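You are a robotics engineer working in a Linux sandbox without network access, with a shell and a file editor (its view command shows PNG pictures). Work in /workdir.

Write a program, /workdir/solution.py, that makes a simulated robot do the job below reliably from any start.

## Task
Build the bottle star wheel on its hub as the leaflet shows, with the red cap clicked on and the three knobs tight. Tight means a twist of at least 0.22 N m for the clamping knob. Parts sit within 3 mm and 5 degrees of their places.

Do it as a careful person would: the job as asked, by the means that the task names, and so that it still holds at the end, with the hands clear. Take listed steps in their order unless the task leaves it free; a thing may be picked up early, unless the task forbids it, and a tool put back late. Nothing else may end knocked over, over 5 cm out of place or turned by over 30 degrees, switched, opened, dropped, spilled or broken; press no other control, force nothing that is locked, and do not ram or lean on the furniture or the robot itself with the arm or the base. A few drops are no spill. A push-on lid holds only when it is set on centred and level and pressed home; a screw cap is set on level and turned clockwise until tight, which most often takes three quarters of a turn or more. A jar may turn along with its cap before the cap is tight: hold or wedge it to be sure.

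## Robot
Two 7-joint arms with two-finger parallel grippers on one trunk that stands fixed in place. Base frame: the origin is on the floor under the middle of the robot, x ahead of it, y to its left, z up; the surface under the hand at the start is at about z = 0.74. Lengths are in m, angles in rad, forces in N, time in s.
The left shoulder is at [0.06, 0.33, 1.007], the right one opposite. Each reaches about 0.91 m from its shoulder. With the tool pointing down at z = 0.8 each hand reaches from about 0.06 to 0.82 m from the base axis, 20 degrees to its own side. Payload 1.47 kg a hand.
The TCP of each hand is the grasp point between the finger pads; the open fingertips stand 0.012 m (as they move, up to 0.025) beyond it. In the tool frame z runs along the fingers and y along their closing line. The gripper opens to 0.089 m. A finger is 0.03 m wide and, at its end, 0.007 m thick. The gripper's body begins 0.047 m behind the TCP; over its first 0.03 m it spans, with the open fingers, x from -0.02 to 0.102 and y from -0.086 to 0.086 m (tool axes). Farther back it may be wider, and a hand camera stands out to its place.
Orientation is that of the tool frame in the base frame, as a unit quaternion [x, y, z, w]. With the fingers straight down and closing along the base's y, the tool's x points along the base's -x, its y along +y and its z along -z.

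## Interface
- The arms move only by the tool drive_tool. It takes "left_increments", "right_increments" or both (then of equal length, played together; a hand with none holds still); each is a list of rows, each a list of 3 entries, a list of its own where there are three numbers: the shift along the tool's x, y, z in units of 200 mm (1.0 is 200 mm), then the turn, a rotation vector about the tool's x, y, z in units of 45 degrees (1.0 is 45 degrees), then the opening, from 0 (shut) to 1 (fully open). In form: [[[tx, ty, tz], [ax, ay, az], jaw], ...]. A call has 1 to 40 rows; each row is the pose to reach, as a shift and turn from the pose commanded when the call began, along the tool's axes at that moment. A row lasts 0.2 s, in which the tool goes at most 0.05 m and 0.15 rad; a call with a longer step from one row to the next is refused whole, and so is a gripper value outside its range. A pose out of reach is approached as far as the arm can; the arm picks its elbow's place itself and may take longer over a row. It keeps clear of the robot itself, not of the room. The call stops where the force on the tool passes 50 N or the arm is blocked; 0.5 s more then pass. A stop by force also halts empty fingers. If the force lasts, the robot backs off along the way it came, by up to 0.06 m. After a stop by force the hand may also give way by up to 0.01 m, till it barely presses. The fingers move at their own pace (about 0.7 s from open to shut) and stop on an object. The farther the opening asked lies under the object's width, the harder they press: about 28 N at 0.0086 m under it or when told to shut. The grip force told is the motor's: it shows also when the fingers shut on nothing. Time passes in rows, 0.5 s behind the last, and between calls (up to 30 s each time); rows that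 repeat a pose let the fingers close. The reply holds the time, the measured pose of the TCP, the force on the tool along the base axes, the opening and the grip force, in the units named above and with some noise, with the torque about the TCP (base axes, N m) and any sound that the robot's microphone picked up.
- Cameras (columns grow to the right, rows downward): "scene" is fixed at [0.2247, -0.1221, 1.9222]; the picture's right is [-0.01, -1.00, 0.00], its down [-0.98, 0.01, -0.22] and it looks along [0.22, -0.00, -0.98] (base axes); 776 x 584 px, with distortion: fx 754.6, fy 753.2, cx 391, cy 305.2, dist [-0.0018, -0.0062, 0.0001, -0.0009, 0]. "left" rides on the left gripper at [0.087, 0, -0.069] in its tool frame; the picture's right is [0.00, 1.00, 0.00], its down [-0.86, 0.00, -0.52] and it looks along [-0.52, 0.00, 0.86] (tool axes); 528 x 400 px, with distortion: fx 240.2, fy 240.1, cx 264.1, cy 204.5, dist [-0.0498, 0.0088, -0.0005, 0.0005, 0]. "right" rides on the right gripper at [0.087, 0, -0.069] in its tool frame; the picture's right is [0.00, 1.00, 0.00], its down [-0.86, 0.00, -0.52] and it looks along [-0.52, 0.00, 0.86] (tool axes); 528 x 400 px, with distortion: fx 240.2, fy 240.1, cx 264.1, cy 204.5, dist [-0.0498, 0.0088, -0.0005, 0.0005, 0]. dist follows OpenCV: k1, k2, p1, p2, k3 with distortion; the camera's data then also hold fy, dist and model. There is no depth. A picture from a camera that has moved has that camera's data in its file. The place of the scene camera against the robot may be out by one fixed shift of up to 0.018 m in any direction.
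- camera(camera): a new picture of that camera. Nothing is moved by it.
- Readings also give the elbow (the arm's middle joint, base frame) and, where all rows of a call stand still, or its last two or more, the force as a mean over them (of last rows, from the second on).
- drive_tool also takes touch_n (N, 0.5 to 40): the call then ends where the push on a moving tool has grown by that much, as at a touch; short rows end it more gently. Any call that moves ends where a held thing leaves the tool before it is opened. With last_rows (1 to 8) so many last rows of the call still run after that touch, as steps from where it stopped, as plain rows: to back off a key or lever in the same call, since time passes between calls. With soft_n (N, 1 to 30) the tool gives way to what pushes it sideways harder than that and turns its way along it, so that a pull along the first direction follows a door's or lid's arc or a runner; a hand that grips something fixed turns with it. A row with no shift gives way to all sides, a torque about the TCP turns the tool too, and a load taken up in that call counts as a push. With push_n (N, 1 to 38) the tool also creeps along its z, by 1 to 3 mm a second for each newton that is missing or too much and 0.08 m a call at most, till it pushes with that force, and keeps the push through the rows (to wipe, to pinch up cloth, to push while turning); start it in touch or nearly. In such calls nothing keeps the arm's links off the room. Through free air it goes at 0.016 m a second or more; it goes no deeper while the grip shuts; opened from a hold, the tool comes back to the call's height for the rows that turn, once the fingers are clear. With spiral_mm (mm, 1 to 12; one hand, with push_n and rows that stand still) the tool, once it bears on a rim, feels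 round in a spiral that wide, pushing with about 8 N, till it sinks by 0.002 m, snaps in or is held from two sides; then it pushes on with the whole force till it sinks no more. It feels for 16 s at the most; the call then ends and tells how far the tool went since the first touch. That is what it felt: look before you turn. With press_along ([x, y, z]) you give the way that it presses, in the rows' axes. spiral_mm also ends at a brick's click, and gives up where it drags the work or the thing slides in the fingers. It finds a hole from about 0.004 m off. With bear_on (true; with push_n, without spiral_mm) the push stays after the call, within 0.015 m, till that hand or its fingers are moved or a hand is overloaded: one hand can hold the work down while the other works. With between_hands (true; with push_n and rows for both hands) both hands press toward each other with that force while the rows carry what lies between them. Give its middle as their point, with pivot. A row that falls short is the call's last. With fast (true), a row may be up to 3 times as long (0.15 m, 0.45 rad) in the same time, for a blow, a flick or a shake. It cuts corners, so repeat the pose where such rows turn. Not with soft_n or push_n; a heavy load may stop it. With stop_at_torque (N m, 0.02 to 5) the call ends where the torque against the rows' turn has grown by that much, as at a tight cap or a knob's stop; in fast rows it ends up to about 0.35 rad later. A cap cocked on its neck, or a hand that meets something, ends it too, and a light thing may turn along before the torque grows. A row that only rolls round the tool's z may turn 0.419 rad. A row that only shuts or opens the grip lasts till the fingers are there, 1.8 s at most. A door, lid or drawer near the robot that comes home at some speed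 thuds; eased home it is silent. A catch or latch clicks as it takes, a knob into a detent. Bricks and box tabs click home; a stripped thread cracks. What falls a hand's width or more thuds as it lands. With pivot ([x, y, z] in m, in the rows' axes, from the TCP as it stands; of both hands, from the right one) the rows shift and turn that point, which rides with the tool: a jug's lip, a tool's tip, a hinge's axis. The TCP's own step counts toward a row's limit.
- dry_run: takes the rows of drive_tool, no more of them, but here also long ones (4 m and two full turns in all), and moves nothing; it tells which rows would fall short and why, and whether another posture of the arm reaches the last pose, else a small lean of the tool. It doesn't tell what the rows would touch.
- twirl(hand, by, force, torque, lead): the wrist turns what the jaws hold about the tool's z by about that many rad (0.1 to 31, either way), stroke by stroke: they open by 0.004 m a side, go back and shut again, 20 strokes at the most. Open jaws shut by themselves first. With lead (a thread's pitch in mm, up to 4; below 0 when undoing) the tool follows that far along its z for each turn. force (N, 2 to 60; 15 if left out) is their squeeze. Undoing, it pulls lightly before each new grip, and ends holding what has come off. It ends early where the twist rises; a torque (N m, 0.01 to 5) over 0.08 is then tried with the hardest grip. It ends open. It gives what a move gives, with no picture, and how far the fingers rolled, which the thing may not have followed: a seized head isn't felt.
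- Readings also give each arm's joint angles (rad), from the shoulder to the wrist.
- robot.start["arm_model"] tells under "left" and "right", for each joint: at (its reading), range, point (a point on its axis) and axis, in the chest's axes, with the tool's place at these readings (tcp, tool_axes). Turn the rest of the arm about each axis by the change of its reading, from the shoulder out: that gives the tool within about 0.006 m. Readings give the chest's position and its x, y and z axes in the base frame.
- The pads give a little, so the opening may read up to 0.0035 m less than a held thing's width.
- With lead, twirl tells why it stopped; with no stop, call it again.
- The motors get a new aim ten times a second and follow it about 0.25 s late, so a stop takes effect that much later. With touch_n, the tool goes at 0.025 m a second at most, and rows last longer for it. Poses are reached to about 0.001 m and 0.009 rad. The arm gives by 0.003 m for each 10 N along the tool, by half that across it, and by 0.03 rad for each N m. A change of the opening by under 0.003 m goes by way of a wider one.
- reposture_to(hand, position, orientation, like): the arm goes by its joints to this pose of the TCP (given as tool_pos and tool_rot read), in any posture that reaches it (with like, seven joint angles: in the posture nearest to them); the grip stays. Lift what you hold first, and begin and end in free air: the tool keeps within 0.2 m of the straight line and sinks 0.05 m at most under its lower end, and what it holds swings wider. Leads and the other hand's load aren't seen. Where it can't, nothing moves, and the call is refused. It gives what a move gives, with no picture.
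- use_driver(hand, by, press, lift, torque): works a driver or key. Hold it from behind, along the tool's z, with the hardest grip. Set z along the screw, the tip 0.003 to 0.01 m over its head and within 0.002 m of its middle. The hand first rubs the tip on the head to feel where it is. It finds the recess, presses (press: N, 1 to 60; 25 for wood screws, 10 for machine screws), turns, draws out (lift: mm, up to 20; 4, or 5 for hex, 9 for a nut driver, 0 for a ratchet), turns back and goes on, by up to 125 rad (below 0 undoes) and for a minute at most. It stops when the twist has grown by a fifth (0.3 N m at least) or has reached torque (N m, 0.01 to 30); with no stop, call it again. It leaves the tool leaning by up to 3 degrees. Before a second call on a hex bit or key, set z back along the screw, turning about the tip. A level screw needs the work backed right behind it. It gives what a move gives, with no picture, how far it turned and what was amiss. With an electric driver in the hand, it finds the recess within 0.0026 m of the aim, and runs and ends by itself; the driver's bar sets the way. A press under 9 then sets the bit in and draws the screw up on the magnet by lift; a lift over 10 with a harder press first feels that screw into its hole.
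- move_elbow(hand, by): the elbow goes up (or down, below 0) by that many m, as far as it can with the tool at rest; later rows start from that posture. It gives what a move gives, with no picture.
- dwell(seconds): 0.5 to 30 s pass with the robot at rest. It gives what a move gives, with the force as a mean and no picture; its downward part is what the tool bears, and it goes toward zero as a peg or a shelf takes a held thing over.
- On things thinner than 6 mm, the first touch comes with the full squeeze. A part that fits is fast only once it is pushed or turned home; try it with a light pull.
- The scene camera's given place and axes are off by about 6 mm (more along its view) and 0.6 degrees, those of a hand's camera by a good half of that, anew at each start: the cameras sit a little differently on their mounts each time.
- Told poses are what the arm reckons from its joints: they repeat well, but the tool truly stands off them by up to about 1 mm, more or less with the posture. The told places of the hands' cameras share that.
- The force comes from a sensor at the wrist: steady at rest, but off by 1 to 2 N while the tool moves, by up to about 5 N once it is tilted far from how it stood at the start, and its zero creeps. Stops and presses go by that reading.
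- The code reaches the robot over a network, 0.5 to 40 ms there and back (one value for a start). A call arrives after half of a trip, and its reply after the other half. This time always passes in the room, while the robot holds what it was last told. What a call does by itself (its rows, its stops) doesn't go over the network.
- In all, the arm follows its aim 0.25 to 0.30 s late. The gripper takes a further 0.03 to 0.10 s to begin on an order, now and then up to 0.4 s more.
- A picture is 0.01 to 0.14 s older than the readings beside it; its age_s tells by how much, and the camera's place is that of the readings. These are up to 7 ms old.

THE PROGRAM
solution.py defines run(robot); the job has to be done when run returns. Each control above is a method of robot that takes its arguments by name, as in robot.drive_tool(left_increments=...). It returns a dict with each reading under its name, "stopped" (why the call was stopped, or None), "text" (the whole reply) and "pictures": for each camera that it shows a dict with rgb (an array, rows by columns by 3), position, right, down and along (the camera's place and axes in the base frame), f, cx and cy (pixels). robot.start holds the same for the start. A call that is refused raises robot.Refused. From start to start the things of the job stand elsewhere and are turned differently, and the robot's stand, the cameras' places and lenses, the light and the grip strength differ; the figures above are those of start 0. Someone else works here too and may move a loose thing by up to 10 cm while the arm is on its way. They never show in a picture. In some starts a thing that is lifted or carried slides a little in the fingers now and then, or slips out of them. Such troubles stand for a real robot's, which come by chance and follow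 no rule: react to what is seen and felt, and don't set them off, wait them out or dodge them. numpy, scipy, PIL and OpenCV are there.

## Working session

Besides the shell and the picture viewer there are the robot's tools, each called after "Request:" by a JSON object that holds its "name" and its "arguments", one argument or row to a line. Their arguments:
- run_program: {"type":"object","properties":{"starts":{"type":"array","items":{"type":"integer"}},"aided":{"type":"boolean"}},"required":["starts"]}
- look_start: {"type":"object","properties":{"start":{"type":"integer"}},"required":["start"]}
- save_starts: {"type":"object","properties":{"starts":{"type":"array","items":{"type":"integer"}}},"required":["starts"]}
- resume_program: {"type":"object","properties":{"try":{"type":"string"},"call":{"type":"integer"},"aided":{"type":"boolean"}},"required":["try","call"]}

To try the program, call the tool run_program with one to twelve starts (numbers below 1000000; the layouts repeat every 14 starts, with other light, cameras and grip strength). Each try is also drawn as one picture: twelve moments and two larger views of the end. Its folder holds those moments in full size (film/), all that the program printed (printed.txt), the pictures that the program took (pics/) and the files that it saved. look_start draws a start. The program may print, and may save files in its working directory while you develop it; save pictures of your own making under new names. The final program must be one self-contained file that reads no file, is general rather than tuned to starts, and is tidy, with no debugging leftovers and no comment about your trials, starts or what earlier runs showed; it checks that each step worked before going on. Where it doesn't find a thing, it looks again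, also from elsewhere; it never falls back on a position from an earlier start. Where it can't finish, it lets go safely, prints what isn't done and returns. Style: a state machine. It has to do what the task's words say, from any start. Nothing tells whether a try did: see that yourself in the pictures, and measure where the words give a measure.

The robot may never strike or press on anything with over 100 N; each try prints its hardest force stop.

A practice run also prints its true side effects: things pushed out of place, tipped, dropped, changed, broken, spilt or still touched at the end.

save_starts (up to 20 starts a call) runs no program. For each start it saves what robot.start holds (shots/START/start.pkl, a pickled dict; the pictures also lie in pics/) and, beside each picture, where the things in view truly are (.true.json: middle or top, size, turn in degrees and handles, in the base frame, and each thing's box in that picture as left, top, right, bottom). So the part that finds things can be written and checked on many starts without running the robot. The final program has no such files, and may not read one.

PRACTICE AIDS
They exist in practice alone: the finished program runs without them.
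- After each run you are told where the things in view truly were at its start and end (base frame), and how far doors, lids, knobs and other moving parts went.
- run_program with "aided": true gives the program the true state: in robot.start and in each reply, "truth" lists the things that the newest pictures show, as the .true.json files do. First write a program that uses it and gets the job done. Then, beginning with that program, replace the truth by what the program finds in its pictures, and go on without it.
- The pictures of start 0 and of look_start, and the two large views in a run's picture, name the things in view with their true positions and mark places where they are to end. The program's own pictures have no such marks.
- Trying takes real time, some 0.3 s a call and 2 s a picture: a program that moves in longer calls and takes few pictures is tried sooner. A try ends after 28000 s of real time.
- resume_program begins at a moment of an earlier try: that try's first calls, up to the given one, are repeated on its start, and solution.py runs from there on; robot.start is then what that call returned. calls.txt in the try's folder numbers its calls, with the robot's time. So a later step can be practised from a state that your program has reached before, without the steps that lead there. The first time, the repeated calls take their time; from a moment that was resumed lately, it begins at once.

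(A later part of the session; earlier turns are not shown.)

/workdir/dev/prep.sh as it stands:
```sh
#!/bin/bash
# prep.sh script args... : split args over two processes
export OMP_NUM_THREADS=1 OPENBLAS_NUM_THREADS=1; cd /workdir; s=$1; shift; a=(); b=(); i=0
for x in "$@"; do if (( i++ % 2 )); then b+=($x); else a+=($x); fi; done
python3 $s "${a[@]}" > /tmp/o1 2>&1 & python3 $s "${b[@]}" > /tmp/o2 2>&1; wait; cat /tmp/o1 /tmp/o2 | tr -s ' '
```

```bash
cd /workdir; time timeout 570 dev/prep.sh dev/simplan.py 0 1 2 3 4 5 6 7 8 9 10 11 12 13 2>&1 | cut -c1-420
```

```text
0 R:spacer[0>0 w20 tilt 0>-0 [ 41 -12] to [46 0]] R:plate(D55 psi-60) R:plate(D55 psi60) L:pad[63>0 w20 tilt -18>45 [34 13] to [44 2]] L:pad[0>0 w25 tilt 0>-0 [38 33] to [50 4]] L:cap[18>0 w30 tilt 17>30 [ 29 -35] to [ 41 -27]] L:knob[71>0 w30 tilt 39>-30 [ 50 -32] to [ 46 -32]] R:knob[137>90 w16 tilt 33>-15 [ 53 -36] to [ 64 -30]] R:knob[90>0 w33 tilt 45>-45 [ 62 -32] to [ 62 -30]] 26 23s
2 L:pad[0>0 w25 tilt 0>-0 [52 4] to [46 13]] L:knob[0>0 w30 tilt 0>-0 [41 -5] to [ 43 -21]] R:plate(D55 psi-60) L:plate(D55 psi60) R:pad[90>0 w8 tilt 45>-45 [46 29] to [46 13]] 22 20s
4 R:knob[0>0 w33 tilt 0>-0 [43 -9] to [46 4]] R:spacer[0>0 w20 tilt 0>-0 [55 -3] to [ 68 -23]] R:plate(D55 psi-60) R:plate(D55 psi-60) L:pad[0>0 w20 tilt 0>-0 [54 29] to [46 11]] L:pad[0>0 w25 tilt 0>-0 [47 35] to [46 11]] 23 21s
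6 R:knob[0>0 w33 tilt 0>-0 [ 46 -21] to [ 50 -36]] R:knob[0>0 w33 tilt 0>-0 [ 57 -33] to [ 68 -36]] R:plate(D55 psi-60) R:spacer[0>0 w20 tilt -0>-0 [ 46 -29] to [ 57 -37]] R:spacer[90>90 w20 tilt -0>-0 [ 43 -30] to [46 -8]] R:spacer[90>0 w20 tilt 60>-30 [46 -7] to [46 -7]] R:plate(D55 psi60) L:pad[0>0 w20 tilt 0>-0 [59 23] to [53 -1]] L:pad[0>0 w20 tilt 0>-0 [58 28] to [53 -1]] L:pad[0>0 w25 tilt 0>-0 [47 30] to [53 
8 R:knob[0>0 w33 tilt 0>-0 [62 4] to [50 11]] R:spacer[0>0 w20 tilt 0>-0 [56 6] to [ 68 -19]] L:plate(D0 psi180)<42s> R:plate(D55 psi60) L:pad[0>0 w25 tilt 0>-0 [46 48] to [46 17]] L:pad[0>0 w25 tilt 0>-0 [35 50] to [46 17]] 23 62s
10 R:spacer[0>0 w20 tilt 0>-0 [54 6] to [ 66 -16]] R:cap[0>0 w30 tilt 0>-0 [ 43 -11] to [ 41 -18]] L:knob[180>90 w16 tilt 45>-45 [ 49 -16] to [41 6]]<4s> L:spacer[0>0 w20 tilt 0>-0 [ 52 -18] to [ 48 -21]] R:plate(D55 psi-60) L:plate(D55 psi60) R:knob[90>0 w33 tilt 45>-45 [39 6] to [52 13]] R:knob[90>90 w16 tilt 15>15 [43 13] to [46 10]] R:knob[90>0 w33 tilt -30>60 [44 11] to [44 11]] R:knob[180>90 w16 tilt -45>45 [ 4
12 R:pad[0>0 w25 tilt 0>-0 [ 50 -13] to [ 53 -32]] R:pad[0>0 w20 tilt -15>-15 [76 -9] to [55 4]] R:plate(D0 psi-60)<6s> L:spacer[0>0 w20 tilt 0>-0 [66 27] to [61 2]]<6s> L:spacer[0>0 w20 tilt 0>-0 [66 33] to [61 2]]<4s> R:pad[0>0 w25 tilt 0>-0 [51 -7] to [ 61 -34]] L:pad[0>0 w25 tilt 0>-0 [50 0] to [50 4]] R:spacer[90>90 w20 tilt 0>-0 [48 -2] to [ 56 -38]] R:spacer[90>0 w20 tilt 60>-30 [ 55 -39] to [ 55 -39]] R:plate
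1 L:spacer[0>0 w20 tilt 0>-0 [ 54 -14] to [48 -9]] R:knob[0>0 w33 tilt 0>-0 [ 65 -28] to [ 64 -39]] R:plate(D55 psi-60) R:plate(D55 psi60) R:pad[90>0 w25 tilt -30>60 [38 1] to [43 -9]] L:pad[0>0 w25 tilt 0>-0 [50 24] to [46 -7]] L:pad[0>0 w20 tilt 0>-0 [37 33] to [46 -7]] 24 23s
3 R:spacer[0>0 w20 tilt -0>-0 [ 48 -22] to [ 52 -32]] R:knob[0>0 w33 tilt 0>-0 [ 61 -24] to [ 46 -37]] R:spacer[0>0 w20 tilt 0>-0 [49 -4] to [46 4]] R:pad[0>0 w25 tilt 0>-0 [43 -7] to [41 2]] R:plate(D55 psi-60) R:plate(D55 psi-60) L:pad[0>0 w25 tilt 0>-0 [60 38] to [50 4]] L:pad[0>0 w25 tilt 0>-0 [38 43] to [50 4]] 25 24s
5 R:pad[0>0 w25 tilt 0>-0 [45 -2] to [ 50 -19]] R:knob[180>90 w16 tilt 45>-45 [73 7] to [ 52 -48]] L:plate(D55 psi60) R:plate(D55 psi-60) L:pad[0>0 w20 tilt 0>-0 [44 55] to [48 17]] R:knob[90>0 w33 tilt 45>-45 [ 52 -46] to [ 55 -18]] 23 21s
7 R:spacer[0>0 w20 tilt 0>-0 [44 -3] to [ 41 -18]] R:spacer[0>0 w20 tilt 0>-0 [47 7] to [46 11]] R:knob[90>90 w16 tilt 0>-0 [67 -9] to [ 67 -14]] L:plate(D55 psi60) R:plate(D55 psi-60) L:pad[85>0 w16 tilt 55>-30 [37 20] to [43 11]] R:knob[90>0 w30 tilt 45>-45 [ 68 -16] to [ 68 -16]] 24 22s
9 R:knob[0>0 w33 tilt 0>-0 [ 59 -10] to [ 68 -18]] R:knob[0>0 w30 tilt 0>-0 [42 -6] to [ 41 -18]] L:pad[0>0 w25 tilt 0>-0 [42 5] to [39 22]] R:plate(D55 psi-60) L:plate(D55 psi60) 22 22s
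11 R:knob[0>0 w33 tilt 0>-0 [37 -9] to [37 4]] R:pad[0>0 w20 tilt 0>-0 [43 2] to [ 35 -25]] R:plate(D55 psi-60) L:spacer[0>0 w20 tilt -15>-15 [23 28] to [59 4]] R:plate(D55 psi-60) L:pad[0>0 w25 tilt 15>15 [22 21] to [43 9]] L:pad[0>0 w20 tilt 15>15 [26 41] to [43 9]] R:knob[0>0 w33 tilt 15>15 [ 26 -25] to [ 37 -25]] 25 28s
13 R:spacer[0>0 w20 tilt 0>-0 [ 69 -22] to [ 48 -34]] R:spacer[0>0 w20 tilt 0>-0 [ 61 -32] to [ 61 -37]] R:plate(D55 psi60) R:plate(D55 psi-60) R:pad[90>90 w16 tilt 0>-0 [32 14] to [51 -5]] R:pad[90>0 w16 tilt -30>60 [48 -3] to [48 -3]] L:pad[0>0 w25 tilt 0>-0 [39 33] to [53 -1]] L:pad[0>0 w25 tilt 0>-0 [52 36] to [53 -1]] 25 24s
real	3m48.984s
user	6m12.473s
sys	0m6.257s
```

```bash
cd /workdir; time dev/prep.sh dev/fuzz.py 0:1 1:1 2:1 3:1 4:1 5:1 6:1 7:1 8:1 9:1 10:1 11:1 12:1 13:1 2>&1 | cut -c1-200
```

```text
0 FAIL washer up table d(-57,113) yaw 158 after 0 [473. -37. 740. 158. 0.]
0 done 27 1 55s
2 FAIL red cap inv table d(14,-98) yaw 22 after 0 [ 544. -147. 756. 22. 180.]
2 FAIL washer up table d(-86,89) yaw 4 after 0 [443. 40. 740. 4. 0.]
2 FAIL knob lie table d(153,46) yaw 96 after 0 [684. -22. 747. 96. 72.]
2 done 18 3 40s
4 FAIL pad side table d(136,-65) yaw -97 after 0 [ 631. -210. 755. -97. 90.]
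4 done 18 1 45s
6 FAIL spacer lie table d(-96,-44) yaw 118 after 0 [ 491. -257. 750. 118. 90.]
6 FAIL spacer lie table d(-126,11) yaw -120 after 2 [ 462. -176. 750. -120. 90.]
6 FAIL pad back table d(189,239) yaw 166 after 0 [747. 13. 750. 166. 90.]
6 FAIL knob lie table d(-29,118) yaw -40 after 0 [536. -69. 747. -40. 72.]
6 done 24 4 51s
8 FAIL pad side table d(-16,177) yaw -83 after 1 [529. 123. 755. -83. 90.]
8 FAIL pad side table d(-23,-117) yaw 105 after 2 [ 590. -158. 755. 105. 90.]
8 FAIL washer up table d(143,22) yaw 19 after 0 [723. -28. 740. 19. 0.]
8 FAIL washer up table d(-93,67) yaw 36 after 0 [487. 17. 740. 36. 0.]
8 done 18 4 95s
10 FAIL pad side table d(-103,-87) yaw 10 after 3 [ 421. -102. 755. 10. 90.]
10 done 21 1 66s
12 BASE FAIL there is no way to fit a spacer [array([462., -26., 748., 98., 90.])]
12 done 18 0 69s
1 done 18 0 43s
3 FAIL pad side table d(118,176) yaw -85 after 0 [613. 22. 755. -85. 90.]
3 FAIL pad side table d(129,-85) yaw 96 after 2 [ 693. -232. 755. 96. 90.]
3 FAIL knob up table d(156,3) yaw 40 after 0 [ 686. -147. 740. 40. 0.]
3 done 18 3 51s
5 FAIL washer up table d(133,-9) yaw 37 after 0 [713. -10. 740. 37. 0.]
5 FAIL knob inv table d(166,-7) yaw 31 after 0 [746. -8. 780. 31. 180.]
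5 done 24 2 50s
7 FAIL washer up table d(196,-56) yaw -84 after 1 [ 726. -106. 740. -84. 0.]
7 done 21 1 47s
9 FAIL washer up on94 d(-47,21) yaw 145 after 0 [483. 21. 834. 145. 0.]
9 done 15 1 37s
11 FAIL spacer lie table d(141,105) yaw 34 after 0 [609. -3. 750. 34. 90.]
11 FAIL red cap up table d(6,-103) yaw 57 after 0 [ 486. -203. 740. 57. 0.]
11 FAIL washer up on94 d(27,19) yaw 25 after 0 [507. -81. 834. 25. 0.]
11 FAIL washer up table d(144,-10) yaw -127 after 0 [ 624. -110. 740. -127. 0.]
11 done 24 4 63s
13 FAIL washer up table d(-111,-42) yaw 167 after 0 [ 470. -241. 740. 167. 0.]
13 FAIL knob lie table d(125,96) yaw 32 after 0 [ 689. -113. 747. 32. 72.]
13 done 18 2 64s
real	7m2.685s
user	12m7.944s
sys	0m13.702s
```

```bash
cd /workdir && wc -l dev/src/* && cat dev/mk.sh
```

```text
    93 dev/src/00_head.py
   210 dev/src/10_shapes.py
   289 dev/src/20_vision.py
   383 dev/src/25_finder.py
   193 dev/src/30_arm.py
   438 dev/src/40_plan.py
   258 dev/src/45_bench.py
   431 dev/src/50_build.py
  2295 total
#!/bin/bash
# mk.sh [STOP_AFTER] [state.pkl] : dev build.  mk.sh final : build without dev lines
cd /workdir
if [ "$1" = final ]; then cat dev/src/*.py | grep -v '#dev$' | sed 's/ or len(bench.fitted) >= STOP_AFTER//' > solution.py
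else
cat dev/src/*.py dev/devhooks.py > solution.py
echo "STOP_AFTER = ${1:-99}; MOST_SETBACKS = ${TROUBLES:-4}; MOST_SURVEYS = ${SURVEYS:-3}" >> solution.py
python3 - "$2" "$3" >> solution.py <<'PY'
import sys,zlib,base64
blob=base64.b64encode(zlib.compress(open(sys.argv[1],'rb').read())).decode() if sys.argv[1] else None
print(f'BLOB = {blob!r}')
if sys.argv[2]: print(open(sys.argv[2]).read())
else: print('''
def run(robot):
    b = DEV.restore(robot, BLOB) if BLOB else Builder(robot)
    try: b.run(b.choose if BLOB else b.survey)
    except Exception:
        DEV.note("CRASH", _tb.format_exc()); print("CRASH", _tb.format_exc()[-600:])
    print("fitted", len(b.bench.fitted), "real %.0f cpu %.0f" % (_time.time() - DEV.t0, _time.process_time()))
''')
PY
fi
python3 -m py_compile solution.py && echo built $(wc -l < solution.py)
```

```bash
cd /workdir && cat dev/src/00_head* dev/src/10_shapes*
```

```text
"""Builds the bottle star wheel on its hub, in the order of the leaflet.

Every part is a stack of prisms.  The hand cameras fit these models to the edges in
their pictures; a planner picks grips that are clear of everything seen; a state
machine fetches each part, stands it upright if need be, fits it and checks it.
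"""
from collections import Counter
from contextlib import suppress
from functools import cached_property, lru_cache
from itertools import chain, islice, product

import cv2
import numpy as np
from scipy import ndimage
from scipy.spatial.transform import Rotation

MM = 0.001
DEG = np.pi / 180
UP = np.array([0.0, 0.0, 1.0])
HANDS = ("left", "right")


class Trouble(Exception):
    """A step did not go as planned; the state machine looks again and retries."""


# ---------------------------------------------------------------- poses (4 x 4)

def frame(position=(0, 0, 0), axes=None):
    pose = np.eye(4)
    pose[:3, 3] = position
    if axes is not None:
        pose[:3, :3] = axes
    return pose


def turned(vector):
    return cv2.Rodrigues(np.asarray(vector, float))[0]


def turn_of(axes):
    return Rotation.from_matrix(axes).as_rotvec()


def about(axis, angle):
    return frame(axes=turned(np.eye(3)["xyz".index(axis)] * angle))


def inverse(pose):
    return frame(-pose[:3, :3].T @ pose[:3, 3], pose[:3, :3].T)


def apply(pose, points):
    return np.asarray(points) @ pose[:3, :3].T + pose[:3, 3]


def shifted(pose, shift):
    return frame(pose[:3, 3] + shift, pose[:3, :3])


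def nudged(pose, twist):
    """The pose shifted by twist[:3] and turned about its own origin by twist[3:]."""
    return frame(pose[:3, 3] + twist[:3], turned(twist[3:]) @ pose[:3, :3])


def twist_to(pose, goal):
    return np.r_[goal[:3, 3] - pose[:3, 3], turn_of(goal[:3, :3] @ pose[:3, :3].T)]


def unit(vectors):
    vectors = np.asarray(vectors, float)
    return vectors / np.maximum(np.linalg.norm(vectors, axis=-1, keepdims=True), 1e-12)


def heading(pose):
    return np.arctan2(pose[1, 0], pose[0, 0])


def lean(pose):
    return np.arccos(np.clip(pose[2, 2], -1, 1))


def wrapped(angle, period=2 * np.pi):
    return (angle + period / 2) % period - period / 2


def upright(position, yaw=0.0):
    return frame(position) @ about("z", yaw)


def tool_down(position, yaw=0.0, tilt=0.0):
    """A tool pose; at yaw 0 the camera is on the robot's side, and a tilt raises it."""
    return upright(position, yaw) @ about("y", np.pi + tilt)


# ---------------------------------------------------------------- shapes

def circle(radius, centre=(0, 0), sides=32):
    angles = np.arange(sides) * 2 * np.pi / sides
    return np.c_[np.cos(angles), np.sin(angles)] * radius + centre


def oblong(x0, x1, y0, y1):
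    return np.array([(x0, y0), (x1, y0), (x1, y1), (x0, y1)], float)


def spun(points, angle):
    return np.asarray(points, float) @ about("z", angle)[:2, :2].T


class Prism:
    """An outline with holes, drawn counter-clockwise in mm and raised from z0 to z1."""

    def __init__(self, z0, z1, outline, holes=()):
        self.z0, self.z1 = z0 * MM, z1 * MM
        self.loops = [np.asarray(outline) * MM] + [np.asarray(h)[::-1] * MM for h in holes]
        low, high = self.loops[0].min(0), self.loops[0].max(0)
        self.centre = (low + high) / 2
        self.radius = np.linalg.norm(self.loops[0] - self.centre, axis=1).max()
        self.cell = max(0.2 * MM, (high - low).max() / 600)
        self.corner = low - 3 * MM
        size = np.ceil((high + 3 * MM - self.corner) / self.cell).astype(int)
        inside = np.zeros(size[::-1], np.uint8)
        cv2.fillPoly(inside, [np.round((l - self.corner) / self.cell * 16).astype(np.int32)
                              for l in self.loops], 1, shift=4)
        self.field = self.cell * (ndimage.distance_transform_edt(1 - inside)
                                  - ndimage.distance_transform_edt(inside) + inside)

    def flat_distance(self, xy):
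        """Signed distance from the outline, below zero inside the material."""
        cells = (xy - self.corner) / self.cell
        held = np.clip(cells, 0, np.array(self.field.shape[::-1]) - 1)
        index = np.rint(held).astype(int)
        return (self.field[index[..., 1], index[..., 0]]
                + np.linalg.norm(cells - held, axis=-1) * self.cell)

    def distance(self, points):
        flat = self.flat_distance(points[..., :2])
        high = np.maximum(self.z0 - points[..., 2], points[..., 2] - self.z1)
        return (np.hypot(np.maximum(flat, 0), np.maximum(high, 0))
                + np.minimum(np.maximum(flat, high), 0))

    def hides(self, points, eye):
        """Which of the points this prism hides from the eye."""
        ray = eye - points
        with np.errstate(divide="ignore", invalid="ignore"):
            ends = (np.array([self.z0 + 0.2 * MM, self.z1 - 0.2 * MM]) - points[:, 2:]) / ray[:, 2:]
            length = np.maximum(np.linalg.norm(ray[:, :2], axis=1), 1e-9)
            nearest = ((self.centre - points[:, :2]) * ray[:, :2]).sum(1) / length ** 2
            miss = np.linalg.norm(points[:, :2] + nearest[:, None] * ray[:, :2] - self.centre, axis=1)
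            half = np.sqrt(self.radius ** 2 - miss ** 2) / length
            enter = np.maximum(np.maximum(ends.min(1), nearest - half), 0)
            leave = np.minimum(np.minimum(ends.max(1), nearest + half), 1)
        hidden = enter < leave
        if hidden.any():
            along = np.linspace(enter[hidden], leave[hidden], 12, axis=1)[..., None]
            path = points[hidden, None, :2] + along * ray[hidden, None, :2]
            hidden[hidden] = self.flat_distance(path).min(1) < -0.3 * MM - self.cell / 2
        return hidden

    def walls(self, spacing):
        """Points along the outlines, with the direction and the outward normal there."""
        points, tangents = [], []
        for loop in self.loops:
            sides = np.roll(loop, -1, 0) - loop
            run = np.r_[0, np.cumsum(np.linalg.norm(sides, axis=1))]
            count = max(8, int(run[-1] / spacing))
            at = (np.arange(count) + 0.5) * run[-1] / count
            side = np.searchsorted(run, at) - 1
            tangents.append(unit(sides)[side])
            points.append(loop[side] + tangents[-1] * (at - run[side])[:, None])
        tangents = np.vstack(tangents)
        return np.vstack(points), tangents, np.c_[tangents[:, 1], -tangents[:, 0]]

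    def edges(self, spacing):
        """Rows of: point, direction, the normals of the two faces, and whether it is a crease."""
        points, tangents, normals = self.walls(spacing)
        one = np.ones(len(points))
        rows = [np.c_[points, z * one, tangents, 0 * one, 0 * points, facing * one, normals, 0 * one, one]
                for z, facing in ((self.z0, -1), (self.z1, 1))]
        count = int((self.z1 - self.z0) / spacing)
        heights = self.z0 + (np.arange(count) + 0.5) * (self.z1 - self.z0) / max(count, 1)
        for loop in self.loops:
            after = unit(np.roll(loop, -1, 0) - loop)[:, ::-1] * [1, -1]
            before = np.roll(after, 1, 0)
            crease = (after * before).sum(1) < 0.75
            one = np.ones(len(loop))
            rows += [np.c_[loop, z * one, 0 * loop, one, before, 0 * one, after, 0 * one, crease]
                     for z in heights]
        return np.vstack(rows)

    def skin(self, spacing):
        rim = self.walls(spacing)[0]
        heights = np.linspace(self.z0, self.z1, int((self.z1 - self.z0) / spacing) + 2)
        low, high = self.loops[0].min(0), self.loops[0].max(0)
        grid = np.mgrid[low[0]:high[0]:spacing, low[1]:high[1]:spacing].reshape(2, -1).T
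        face = grid[self.flat_distance(grid) < 0]
        return np.vstack([np.c_[rim, np.full(len(rim), z)] for z in heights]
                         + [np.c_[face, np.full(len(face), z)] for z in (self.z0, self.z1)])


class Shape:
    """A rigid thing made of prisms; fold is its symmetry about z, 0 for a round thing."""

    def __init__(self, name, prisms, spacing, fold, colour=None):
        self.name, self.prisms, self.fold, self.colour = name, prisms, fold, colour
        edges = []
        for prism in prisms:
            rows = prism.edges(spacing * MM)
            beside = rows[:, :3] + 0.4 * MM * (rows[:, 6:9] + rows[:, 9:12])
            flush = rows[:, :3] + 0.5 * MM * (rows[:, 6:9] - rows[:, 9:12])
            buried = np.zeros(len(rows), bool)
            for other in (p for p in prisms if p is not prism):
                step = other.distance(rows[:, :3] + 0.5 * MM * (rows[:, 6:9] + 2 * rows[:, 9:12]))
                buried |= (other.distance(flush) < 0) & (other.distance(beside) > 0) & (step < 1.2 * MM)
                buried |= other.distance(rows[:, :3] + 0.5 * MM * (rows[:, 9:12] - rows[:, 6:9])) < 0
            edges.append(rows[~buried])
        self.edges = np.vstack(edges)
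        self.dense = np.vstack([p.skin(0.7 * MM) for p in prisms])
        self.skin = np.vstack([p.skin(2.5 * spacing * MM) for p in prisms])
        self.height = max(p.z1 for p in prisms)
        self.middle = np.array([0, 0, self.height / 2])
        self.radius = np.linalg.norm(self.dense[:, :2], axis=1).max()
        self.reach = np.linalg.norm(self.dense - self.middle, axis=1).max()

    def distance(self, points):
        return np.min([p.distance(points) for p in self.prisms], axis=0)

    def hides(self, points, eye):
        hidden = np.zeros(len(points), bool)
        for prism in self.prisms:
            hidden[~hidden] = prism.hides(points[~hidden], eye)
        return hidden

    def resting(self, axes, spot, floor):
        """The pose with these axes that has its middle over the spot and touches the floor."""
        position = np.r_[spot[:2], 0] - axes @ self.middle
        position[2] = floor - (self.skin @ axes[2]).min() + self.prisms[0].z0 * max(axes[2, 2], 0)
        return frame(position, axes)

    def turned_over(self, pose):
        return pose @ frame(2 * self.middle) @ about("x", np.pi)


def plate_outline():
    angles = np.linspace(0.39, 1.205, 10)
    pocket = np.c_[117.76 - 45.23 * np.cos(angles), 45.23 * np.sin(angles)]
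    half = np.vstack([[(58.9, 8.27), (65.7, 8.27), (65.7, 4.12), (72, 4.12), (72, 14.2)], pocket])
    sector = np.vstack([(half * [1, -1])[::-1], half, spun([(109.9, 0)], 30 * DEG)])
    return np.vstack([spun(sector, (30 + 60 * k) * DEG) for k in range(6)])


def knob_outline():
    angles = np.arange(48) * 2 * np.pi / 48
    return circle(1, sides=48) * (15.1 + 1.3 * np.cos(6 * angles))[:, None]


STUDS = circle(42, sides=3)
STUD_HOLES = [circle(3.9, centre, 16) for centre in circle(42, sides=6)]
PAD_HALF = np.array([(9.8, 12.7), (2.3, 12.7), (2.3, 3.6), (-4.6, 3.6), (-4.6, 7.9), (-10.5, 7.9)])

PEGS = [(0, y) for y in (251, 201, 151, 98, 45, -8, -68, -131, -194)]
PEG_SHOULDER = 0.018     # where a washer rests on its peg
POCKETS = [(x, y) for x in (-30, 30) for y in (-55, 0, 55)]

HUB = Shape("hub", [Prism(0, 9, oblong(-74.2, 74.2, -74.2, 74.2)), Prism(23, 34.5, circle(67.5, sides=64)),
                    Prism(34.5, 109.2, circle(11.8)), Prism(109.2, 118.5, circle(7.4))]
            + [Prism(34.5, 110, circle(3.7, centre, 16)) for centre in STUDS]
            + [Prism(9, 13, circle(5, centre, 12)) for centre in oblong(-62, 62, -62, 62)], 2.5, 1)
RAIL = Shape("rail", [Prism(0, 7.5, oblong(-24.7, 24.7, -269.5, 269.5))]
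             + [Prism(7.5, 17, circle(2.4, centre, 12)) for centre in PEGS], 3, 1, "wood")
TRAY = Shape("tray", [Prism(0, 4, oblong(-55, 55, -80, 80))]
             + [Prism(4, 18, oblong(-19, 19, -16.3, 16.3) + centre, [oblong(-15, 15, -12.3, 12.3) + centre])
                for centre in POCKETS], 3, 2, "wood")
RISER = Shape("riser", [Prism(0, 17, circle(54.6, sides=48))], 3, 0, "wood")
PLATE = Shape("star plate", [Prism(0.8, 12, plate_outline(), [circle(12.2)] + STUD_HOLES)], 2.5, 6, "orange")
SPACER = Shape("spacer", [Prism(0.5, 29.5, circle(9.8), [circle(4.3, sides=16)])], 1.2, 0)
PAD = Shape("pad", [Prism(2, 54, np.vstack([PAD_HALF, (PAD_HALF * [1, -1])[::-1]])),
                    Prism(54, 70, oblong(2.3, 9.8, -12.7, 12.7))], 1.5, 1, "green")
DISC = Shape("clamp disc", [Prism(0.3, 5.3, circle(67.6, sides=64), [circle(12.5)] + STUD_HOLES),
                            Prism(5.3, 19, circle(19.4), [circle(12.5)])], 2.5, 6, "blue")
CAP = Shape("red cap", [Prism(0.4, 11, circle(14.6), [circle(7.7)]), Prism(11, 15.6, circle(14.6))], 1.5, 0, "red")
WASHER = Shape("washer", [Prism(0, 2.6, circle(10.6), [circle(4.8, sides=16)])], 1.2, 0, "brass")
KNOB = Shape("knob", [Prism(0.3, 27.1, circle(7.7, sides=24), [circle(4.3, sides=16)]),
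                      Prism(27.1, 40, knob_outline())], 1.2, 6)


class Thing:
    """A shape at a pose; a loose thing is a part that is not on the hub yet."""

    def __init__(self, shape, pose, loose=False, merit=1.0):
        if shape in (PLATE, SPACER, WASHER) and pose[2, 2] < -0.2:
            pose = shape.turned_over(pose)
        self.shape, self.pose, self.loose, self.merit = shape, pose, loose, merit
        self.moves = 0

    @property
    def middle(self):
        return apply(self.pose, self.shape.middle)

    @property
    def skin(self):
        return apply(self.pose, self.shape.skin)
```

```bash
cd /workdir && cat dev/src/30_arm.py
```

```text
# ---------------------------------------------------------------- the arms

FULL_OPEN = 0.0889
LIMIT_MARGIN = 0.08                                   # rad that each joint keeps off its ends
SPARE = np.array([0.1, 0.1, 0.1, 0, 0.1, 0.1, 0.25])  # what a plan keeps in hand besides, as the posture drifts
HAND_BALLS = np.array([(0, 0, 0, 0.025), (0, 0, -0.247, 0.05), (0.089, 0, -0.08, 0), (0, 0.06, -0.08, 0), (0, -0.06, -0.08, 0)])
OWN_BASE, OTHER_BASE = 0.105, 0.17                    # how far these balls keep off the axes of the arms' bases


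class Arm:
    """One arm: its kinematics, its latest readings and its moves."""

    def __init__(self, rig, hand):
        self.rig, self.hand = rig, hand
        start = rig.robot.start
        model = start["arm_model"][hand]
        chest = frame(start["chest position"], np.array(start["chest axes"]).T)
        self.zero = np.array(model["at"])
        self.limits = np.array(model["range"]) + [LIMIT_MARGIN, -LIMIT_MARGIN]
        self.limits[[3, 5], 0] = 0.42, 0.2     # the elbow and the wrist stay bent
        self.limits[4] = -1.9, 1.9
        self.pivots = apply(chest, model["point"])
        self.axes = unit(model["axis"]) @ chest[:3, :3].T
        axes = Rotation.from_matrix(np.array(model["tool_axes"]).T).as_matrix()
        self.tool_at_zero = chest @ frame(model["tcp"], axes)
        self.shoulder = self.pivots[0]
        self.side = 1 if hand == "left" else -1
        self.jaw = 1.0
        self.offset = np.zeros(3)     # from where the arm reckons its tool to be to where it is
        self.aim = self.pose

    def reading(self, name):
        return np.array(self.rig.readings[f"{self.hand}_{name}"])

    @property
    def pose(self):
        return frame(self.reading("tool_pos") + self.offset, Rotation.from_quat(self.reading("tool_rot")).as_matrix())

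    @property
    def joints(self):
        return self.reading("joint angles")

    @property
    def opening(self):
        return float(self.reading("opening"))

    def forward(self, joints):
        """The tool's pose, and a point on and the direction of each joint's axis."""
        turn, shift, pivots, axes = np.eye(3), np.zeros(3), [], []
        for pivot, axis, angle in zip(self.pivots, self.axes, joints - self.zero):
            pivots.append(turn @ pivot + shift)
            axes.append(turn @ axis)
            turn = turn @ turned(axis * angle)
            shift = pivots[-1] - turn @ pivot
        return frame(shift, turn) @ self.tool_at_zero, np.array(pivots), np.array(axes)

    def _step(self, joints, goal, pull=0.0):
        """One damped least-squares step toward the goal; pull raises the elbow."""
        pose, pivots, axes = self.forward(joints)
        jacobian = np.vstack([np.cross(axes, pose[:3, 3] - pivots).T, 0.3 * axes.T])
        error = twist_to(pose, goal) * [1, 1, 1, 0.3, 0.3, 0.3]
        wish = np.zeros(7)
        wish[2] = -pull * joints[2]
        solved = np.linalg.solve(jacobian @ jacobian.T + 1e-4 * np.eye(6), error - jacobian @ wish)
        step = wish + jacobian.T @ solved
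        return joints + step / max(1, np.abs(step).max() / 0.5), np.linalg.norm(error)

    def _excess(self, joints, pose, spare):
        """How far a posture goes beyond the joints' limits, or the hand into the room round a base."""
        balls = apply(pose, HAND_BALLS[:, :3])[:, :2]
        gaps = [np.linalg.norm(balls - arm.shoulder[:2], axis=1) - HAND_BALLS[:, 3] - (OWN_BASE if arm is self else OTHER_BASE)
                for arm in self.rig.arms]
        return np.maximum(np.r_[self.limits[:, 0] + spare - joints, joints + spare - self.limits[:, 1], -5 * np.min(gaps)], 0)

    def posture(self, goal):
        """Joint angles that reach the goal with the elbow up, or None."""
        wrist = goal[:3, 3] - 0.247 * goal[:3, 2] - self.shoulder
        if np.linalg.norm(wrist) > 0.72:
            return None
        joints = np.array([np.arctan2(wrist[1], wrist[0]) * self.axes[0, 2], 0.2, 0, 1.8, 0, 1.4, 0])
        pose, _, axes = self.forward(joints)
        level = turned(np.cross(goal[:3, 2], pose[:3, 2])) @ goal[:3, 0]
        joints[6] = np.arctan2(np.cross(pose[:3, 0], level) @ axes[6], pose[:3, 0] @ level)
        for count in range(40):
            joints, error = self._step(joints, goal, 0.7 if count < 20 else 0)
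            if error < 2e-4 and (abs(joints[2]) < 0.1 or count >= 20):
                joints[6] = wrapped(joints[6])
                return None if self._excess(joints, goal, SPARE).any() else joints
        return None

    def follow(self, joints, path, spare=SPARE):
        """The joint angles along a path of poses, or None if the arm cannot keep to it."""
        trail, allowed = [], self._excess(joints, self.forward(joints)[0], spare)
        allowed += 0.05 * (allowed > 0)
        for goal in path:
            before = joints
            for _ in range(3):
                joints, error = self._step(joints, goal)
            if error > 0.003 or np.abs(joints - before).max() > 0.6 or (self._excess(joints, goal, spare) > allowed).any():
                return None
            trail.append(joints)
        return trail

    def eased(self, pose, straight=True):
        """The nearest pose in the middle of the arm's reach; if straight, with the fingers straight down."""
        out = pose[:2, 3] - self.shoulder[:2]
        spot = self.shoulder[:2] + unit(out) * np.clip(np.linalg.norm(out), 0.33, 0.48)
        swing = unit(np.cross(UP, pose[:3, 2])) * (np.pi - lean(pose)) * straight
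        return frame((*spot, pose[2, 3]), turned(swing) @ pose[:3, :3])

    def _play(self, poses, **options):
        steps = [inverse(self.aim) @ pose for pose in poses]
        rows = [[(s[:3, 3] / 0.2).tolist(), (turn_of(s[:3, :3]) / (45 * DEG)).tolist(), self.jaw] for s in steps]
        return self.rig.call("drive_tool", **{f"{self.hand}_increments": rows}, **options)

    def drive(self, path, jaw=None, **options):
        """Runs through the poses; gives the reason if the robot stopped or fell short on the way."""
        if jaw is not None:
            self.jaw = float(np.clip(jaw / FULL_OPEN, 0, 1))
        for first in range(0, len(path), 40):
            chunk = path[first:first + 40]
            stopped = self._play(chunk, **options)
            miss = twist_to(chunk[-1], self.pose)
            size = np.linalg.norm(miss[:3]) + 0.1 * np.linalg.norm(miss[3:])
            self.aim = self.pose if stopped or size > 0.005 else nudged(chunk[-1], 0.25 * miss)
            if size > 0.005 and not stopped: DEV.note("   MISS", miss * 1e3, self.joints, self.rig.readings["text"][:200].replace("\n", "|"))  #dev
            if stopped or size > 0.015:
                return stopped or "it fell short"
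        return None

    def push(self, newtons, rows, **options):
        """Pushes along the tool with this force, and then eases off."""
        stopped = self._play([self.aim] * rows, push_n=newtons, **options)
        DEV.feel("   pushed", self, stopped)  #dev
        self._play([self.aim] * 3, push_n=1)
        self.aim = self.pose

    def slide(self, goal, step=0.02, turn=0.1, rest=0, **options):
        return self.drive(line(self.aim, goal, step, turn) + [goal] * rest, **options)

    def settle(self, goal, within=0.3 * MM):
        """The joints move in small steps, so aim again until the tool stands where it should."""
        for _ in range(5):
            self.slide(goal, 0.01, 0.05, rest=1)
            miss = twist_to(self.pose, goal)
            if np.linalg.norm(miss[:2]) < within and np.linalg.norm(miss[3:]) < 0.007:
                break
            self.aim = nudged(self.aim, -0.3 * miss)

    def set_jaws(self, opening):
        self.drive([self.aim], jaw=opening)

    def look(self):
        return self.rig.look(self)


def line(start, goal, step, turn, spins=0):
    """Poses on the straight way to the goal, with so many extra full turns about the vertical."""
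    change = Rotation.from_matrix(goal[:3, :3] @ start[:3, :3].T).as_quat()
    yaw = wrapped(2 * np.arctan2(change[2], change[3]))
    swing = turn_of(turned(-yaw * UP) @ goal[:3, :3] @ start[:3, :3].T)
    yaw += 2 * np.pi * spins
    shift = goal[:3, 3] - start[:3, 3]
    count = int(np.ceil(max(np.linalg.norm(shift) / step, np.hypot(yaw, np.linalg.norm(swing)) / turn, 1)))
    return [frame(start[:3, 3] + share * shift, turned(share * yaw * UP) @ turned(share * swing) @ start[:3, :3])
            for share in np.arange(1, count + 1) / count]


class Rig:
    """The robot: its calls, its latest readings, its arms and their cameras."""

    def __init__(self, robot):
        self.robot = robot
        self.readings = robot.start
        self.mounts = {hand: CAMERA for hand in HANDS}
        self.arms = [Arm(self, hand) for hand in HANDS]
        self.heard = ""

    def call(self, control, **arguments):
        try:
            self.readings = getattr(self.robot, control)(**arguments)
        except self.robot.Refused as refusal:
            raise Trouble(f"{control} was refused: {refusal}") from None
        self.heard += str(self.readings.get("heard", ""))
        DEV.called(self, control)  #dev
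        return self.readings["stopped"]

    def look(self, arm):
        picture = self.robot.camera(camera=arm.hand)["pictures"][arm.hand]
        DEV.called(self, "camera", arm)  #dev
        return View(picture, arm.hand, arm.opening, self.mounts, arm.offset)
```

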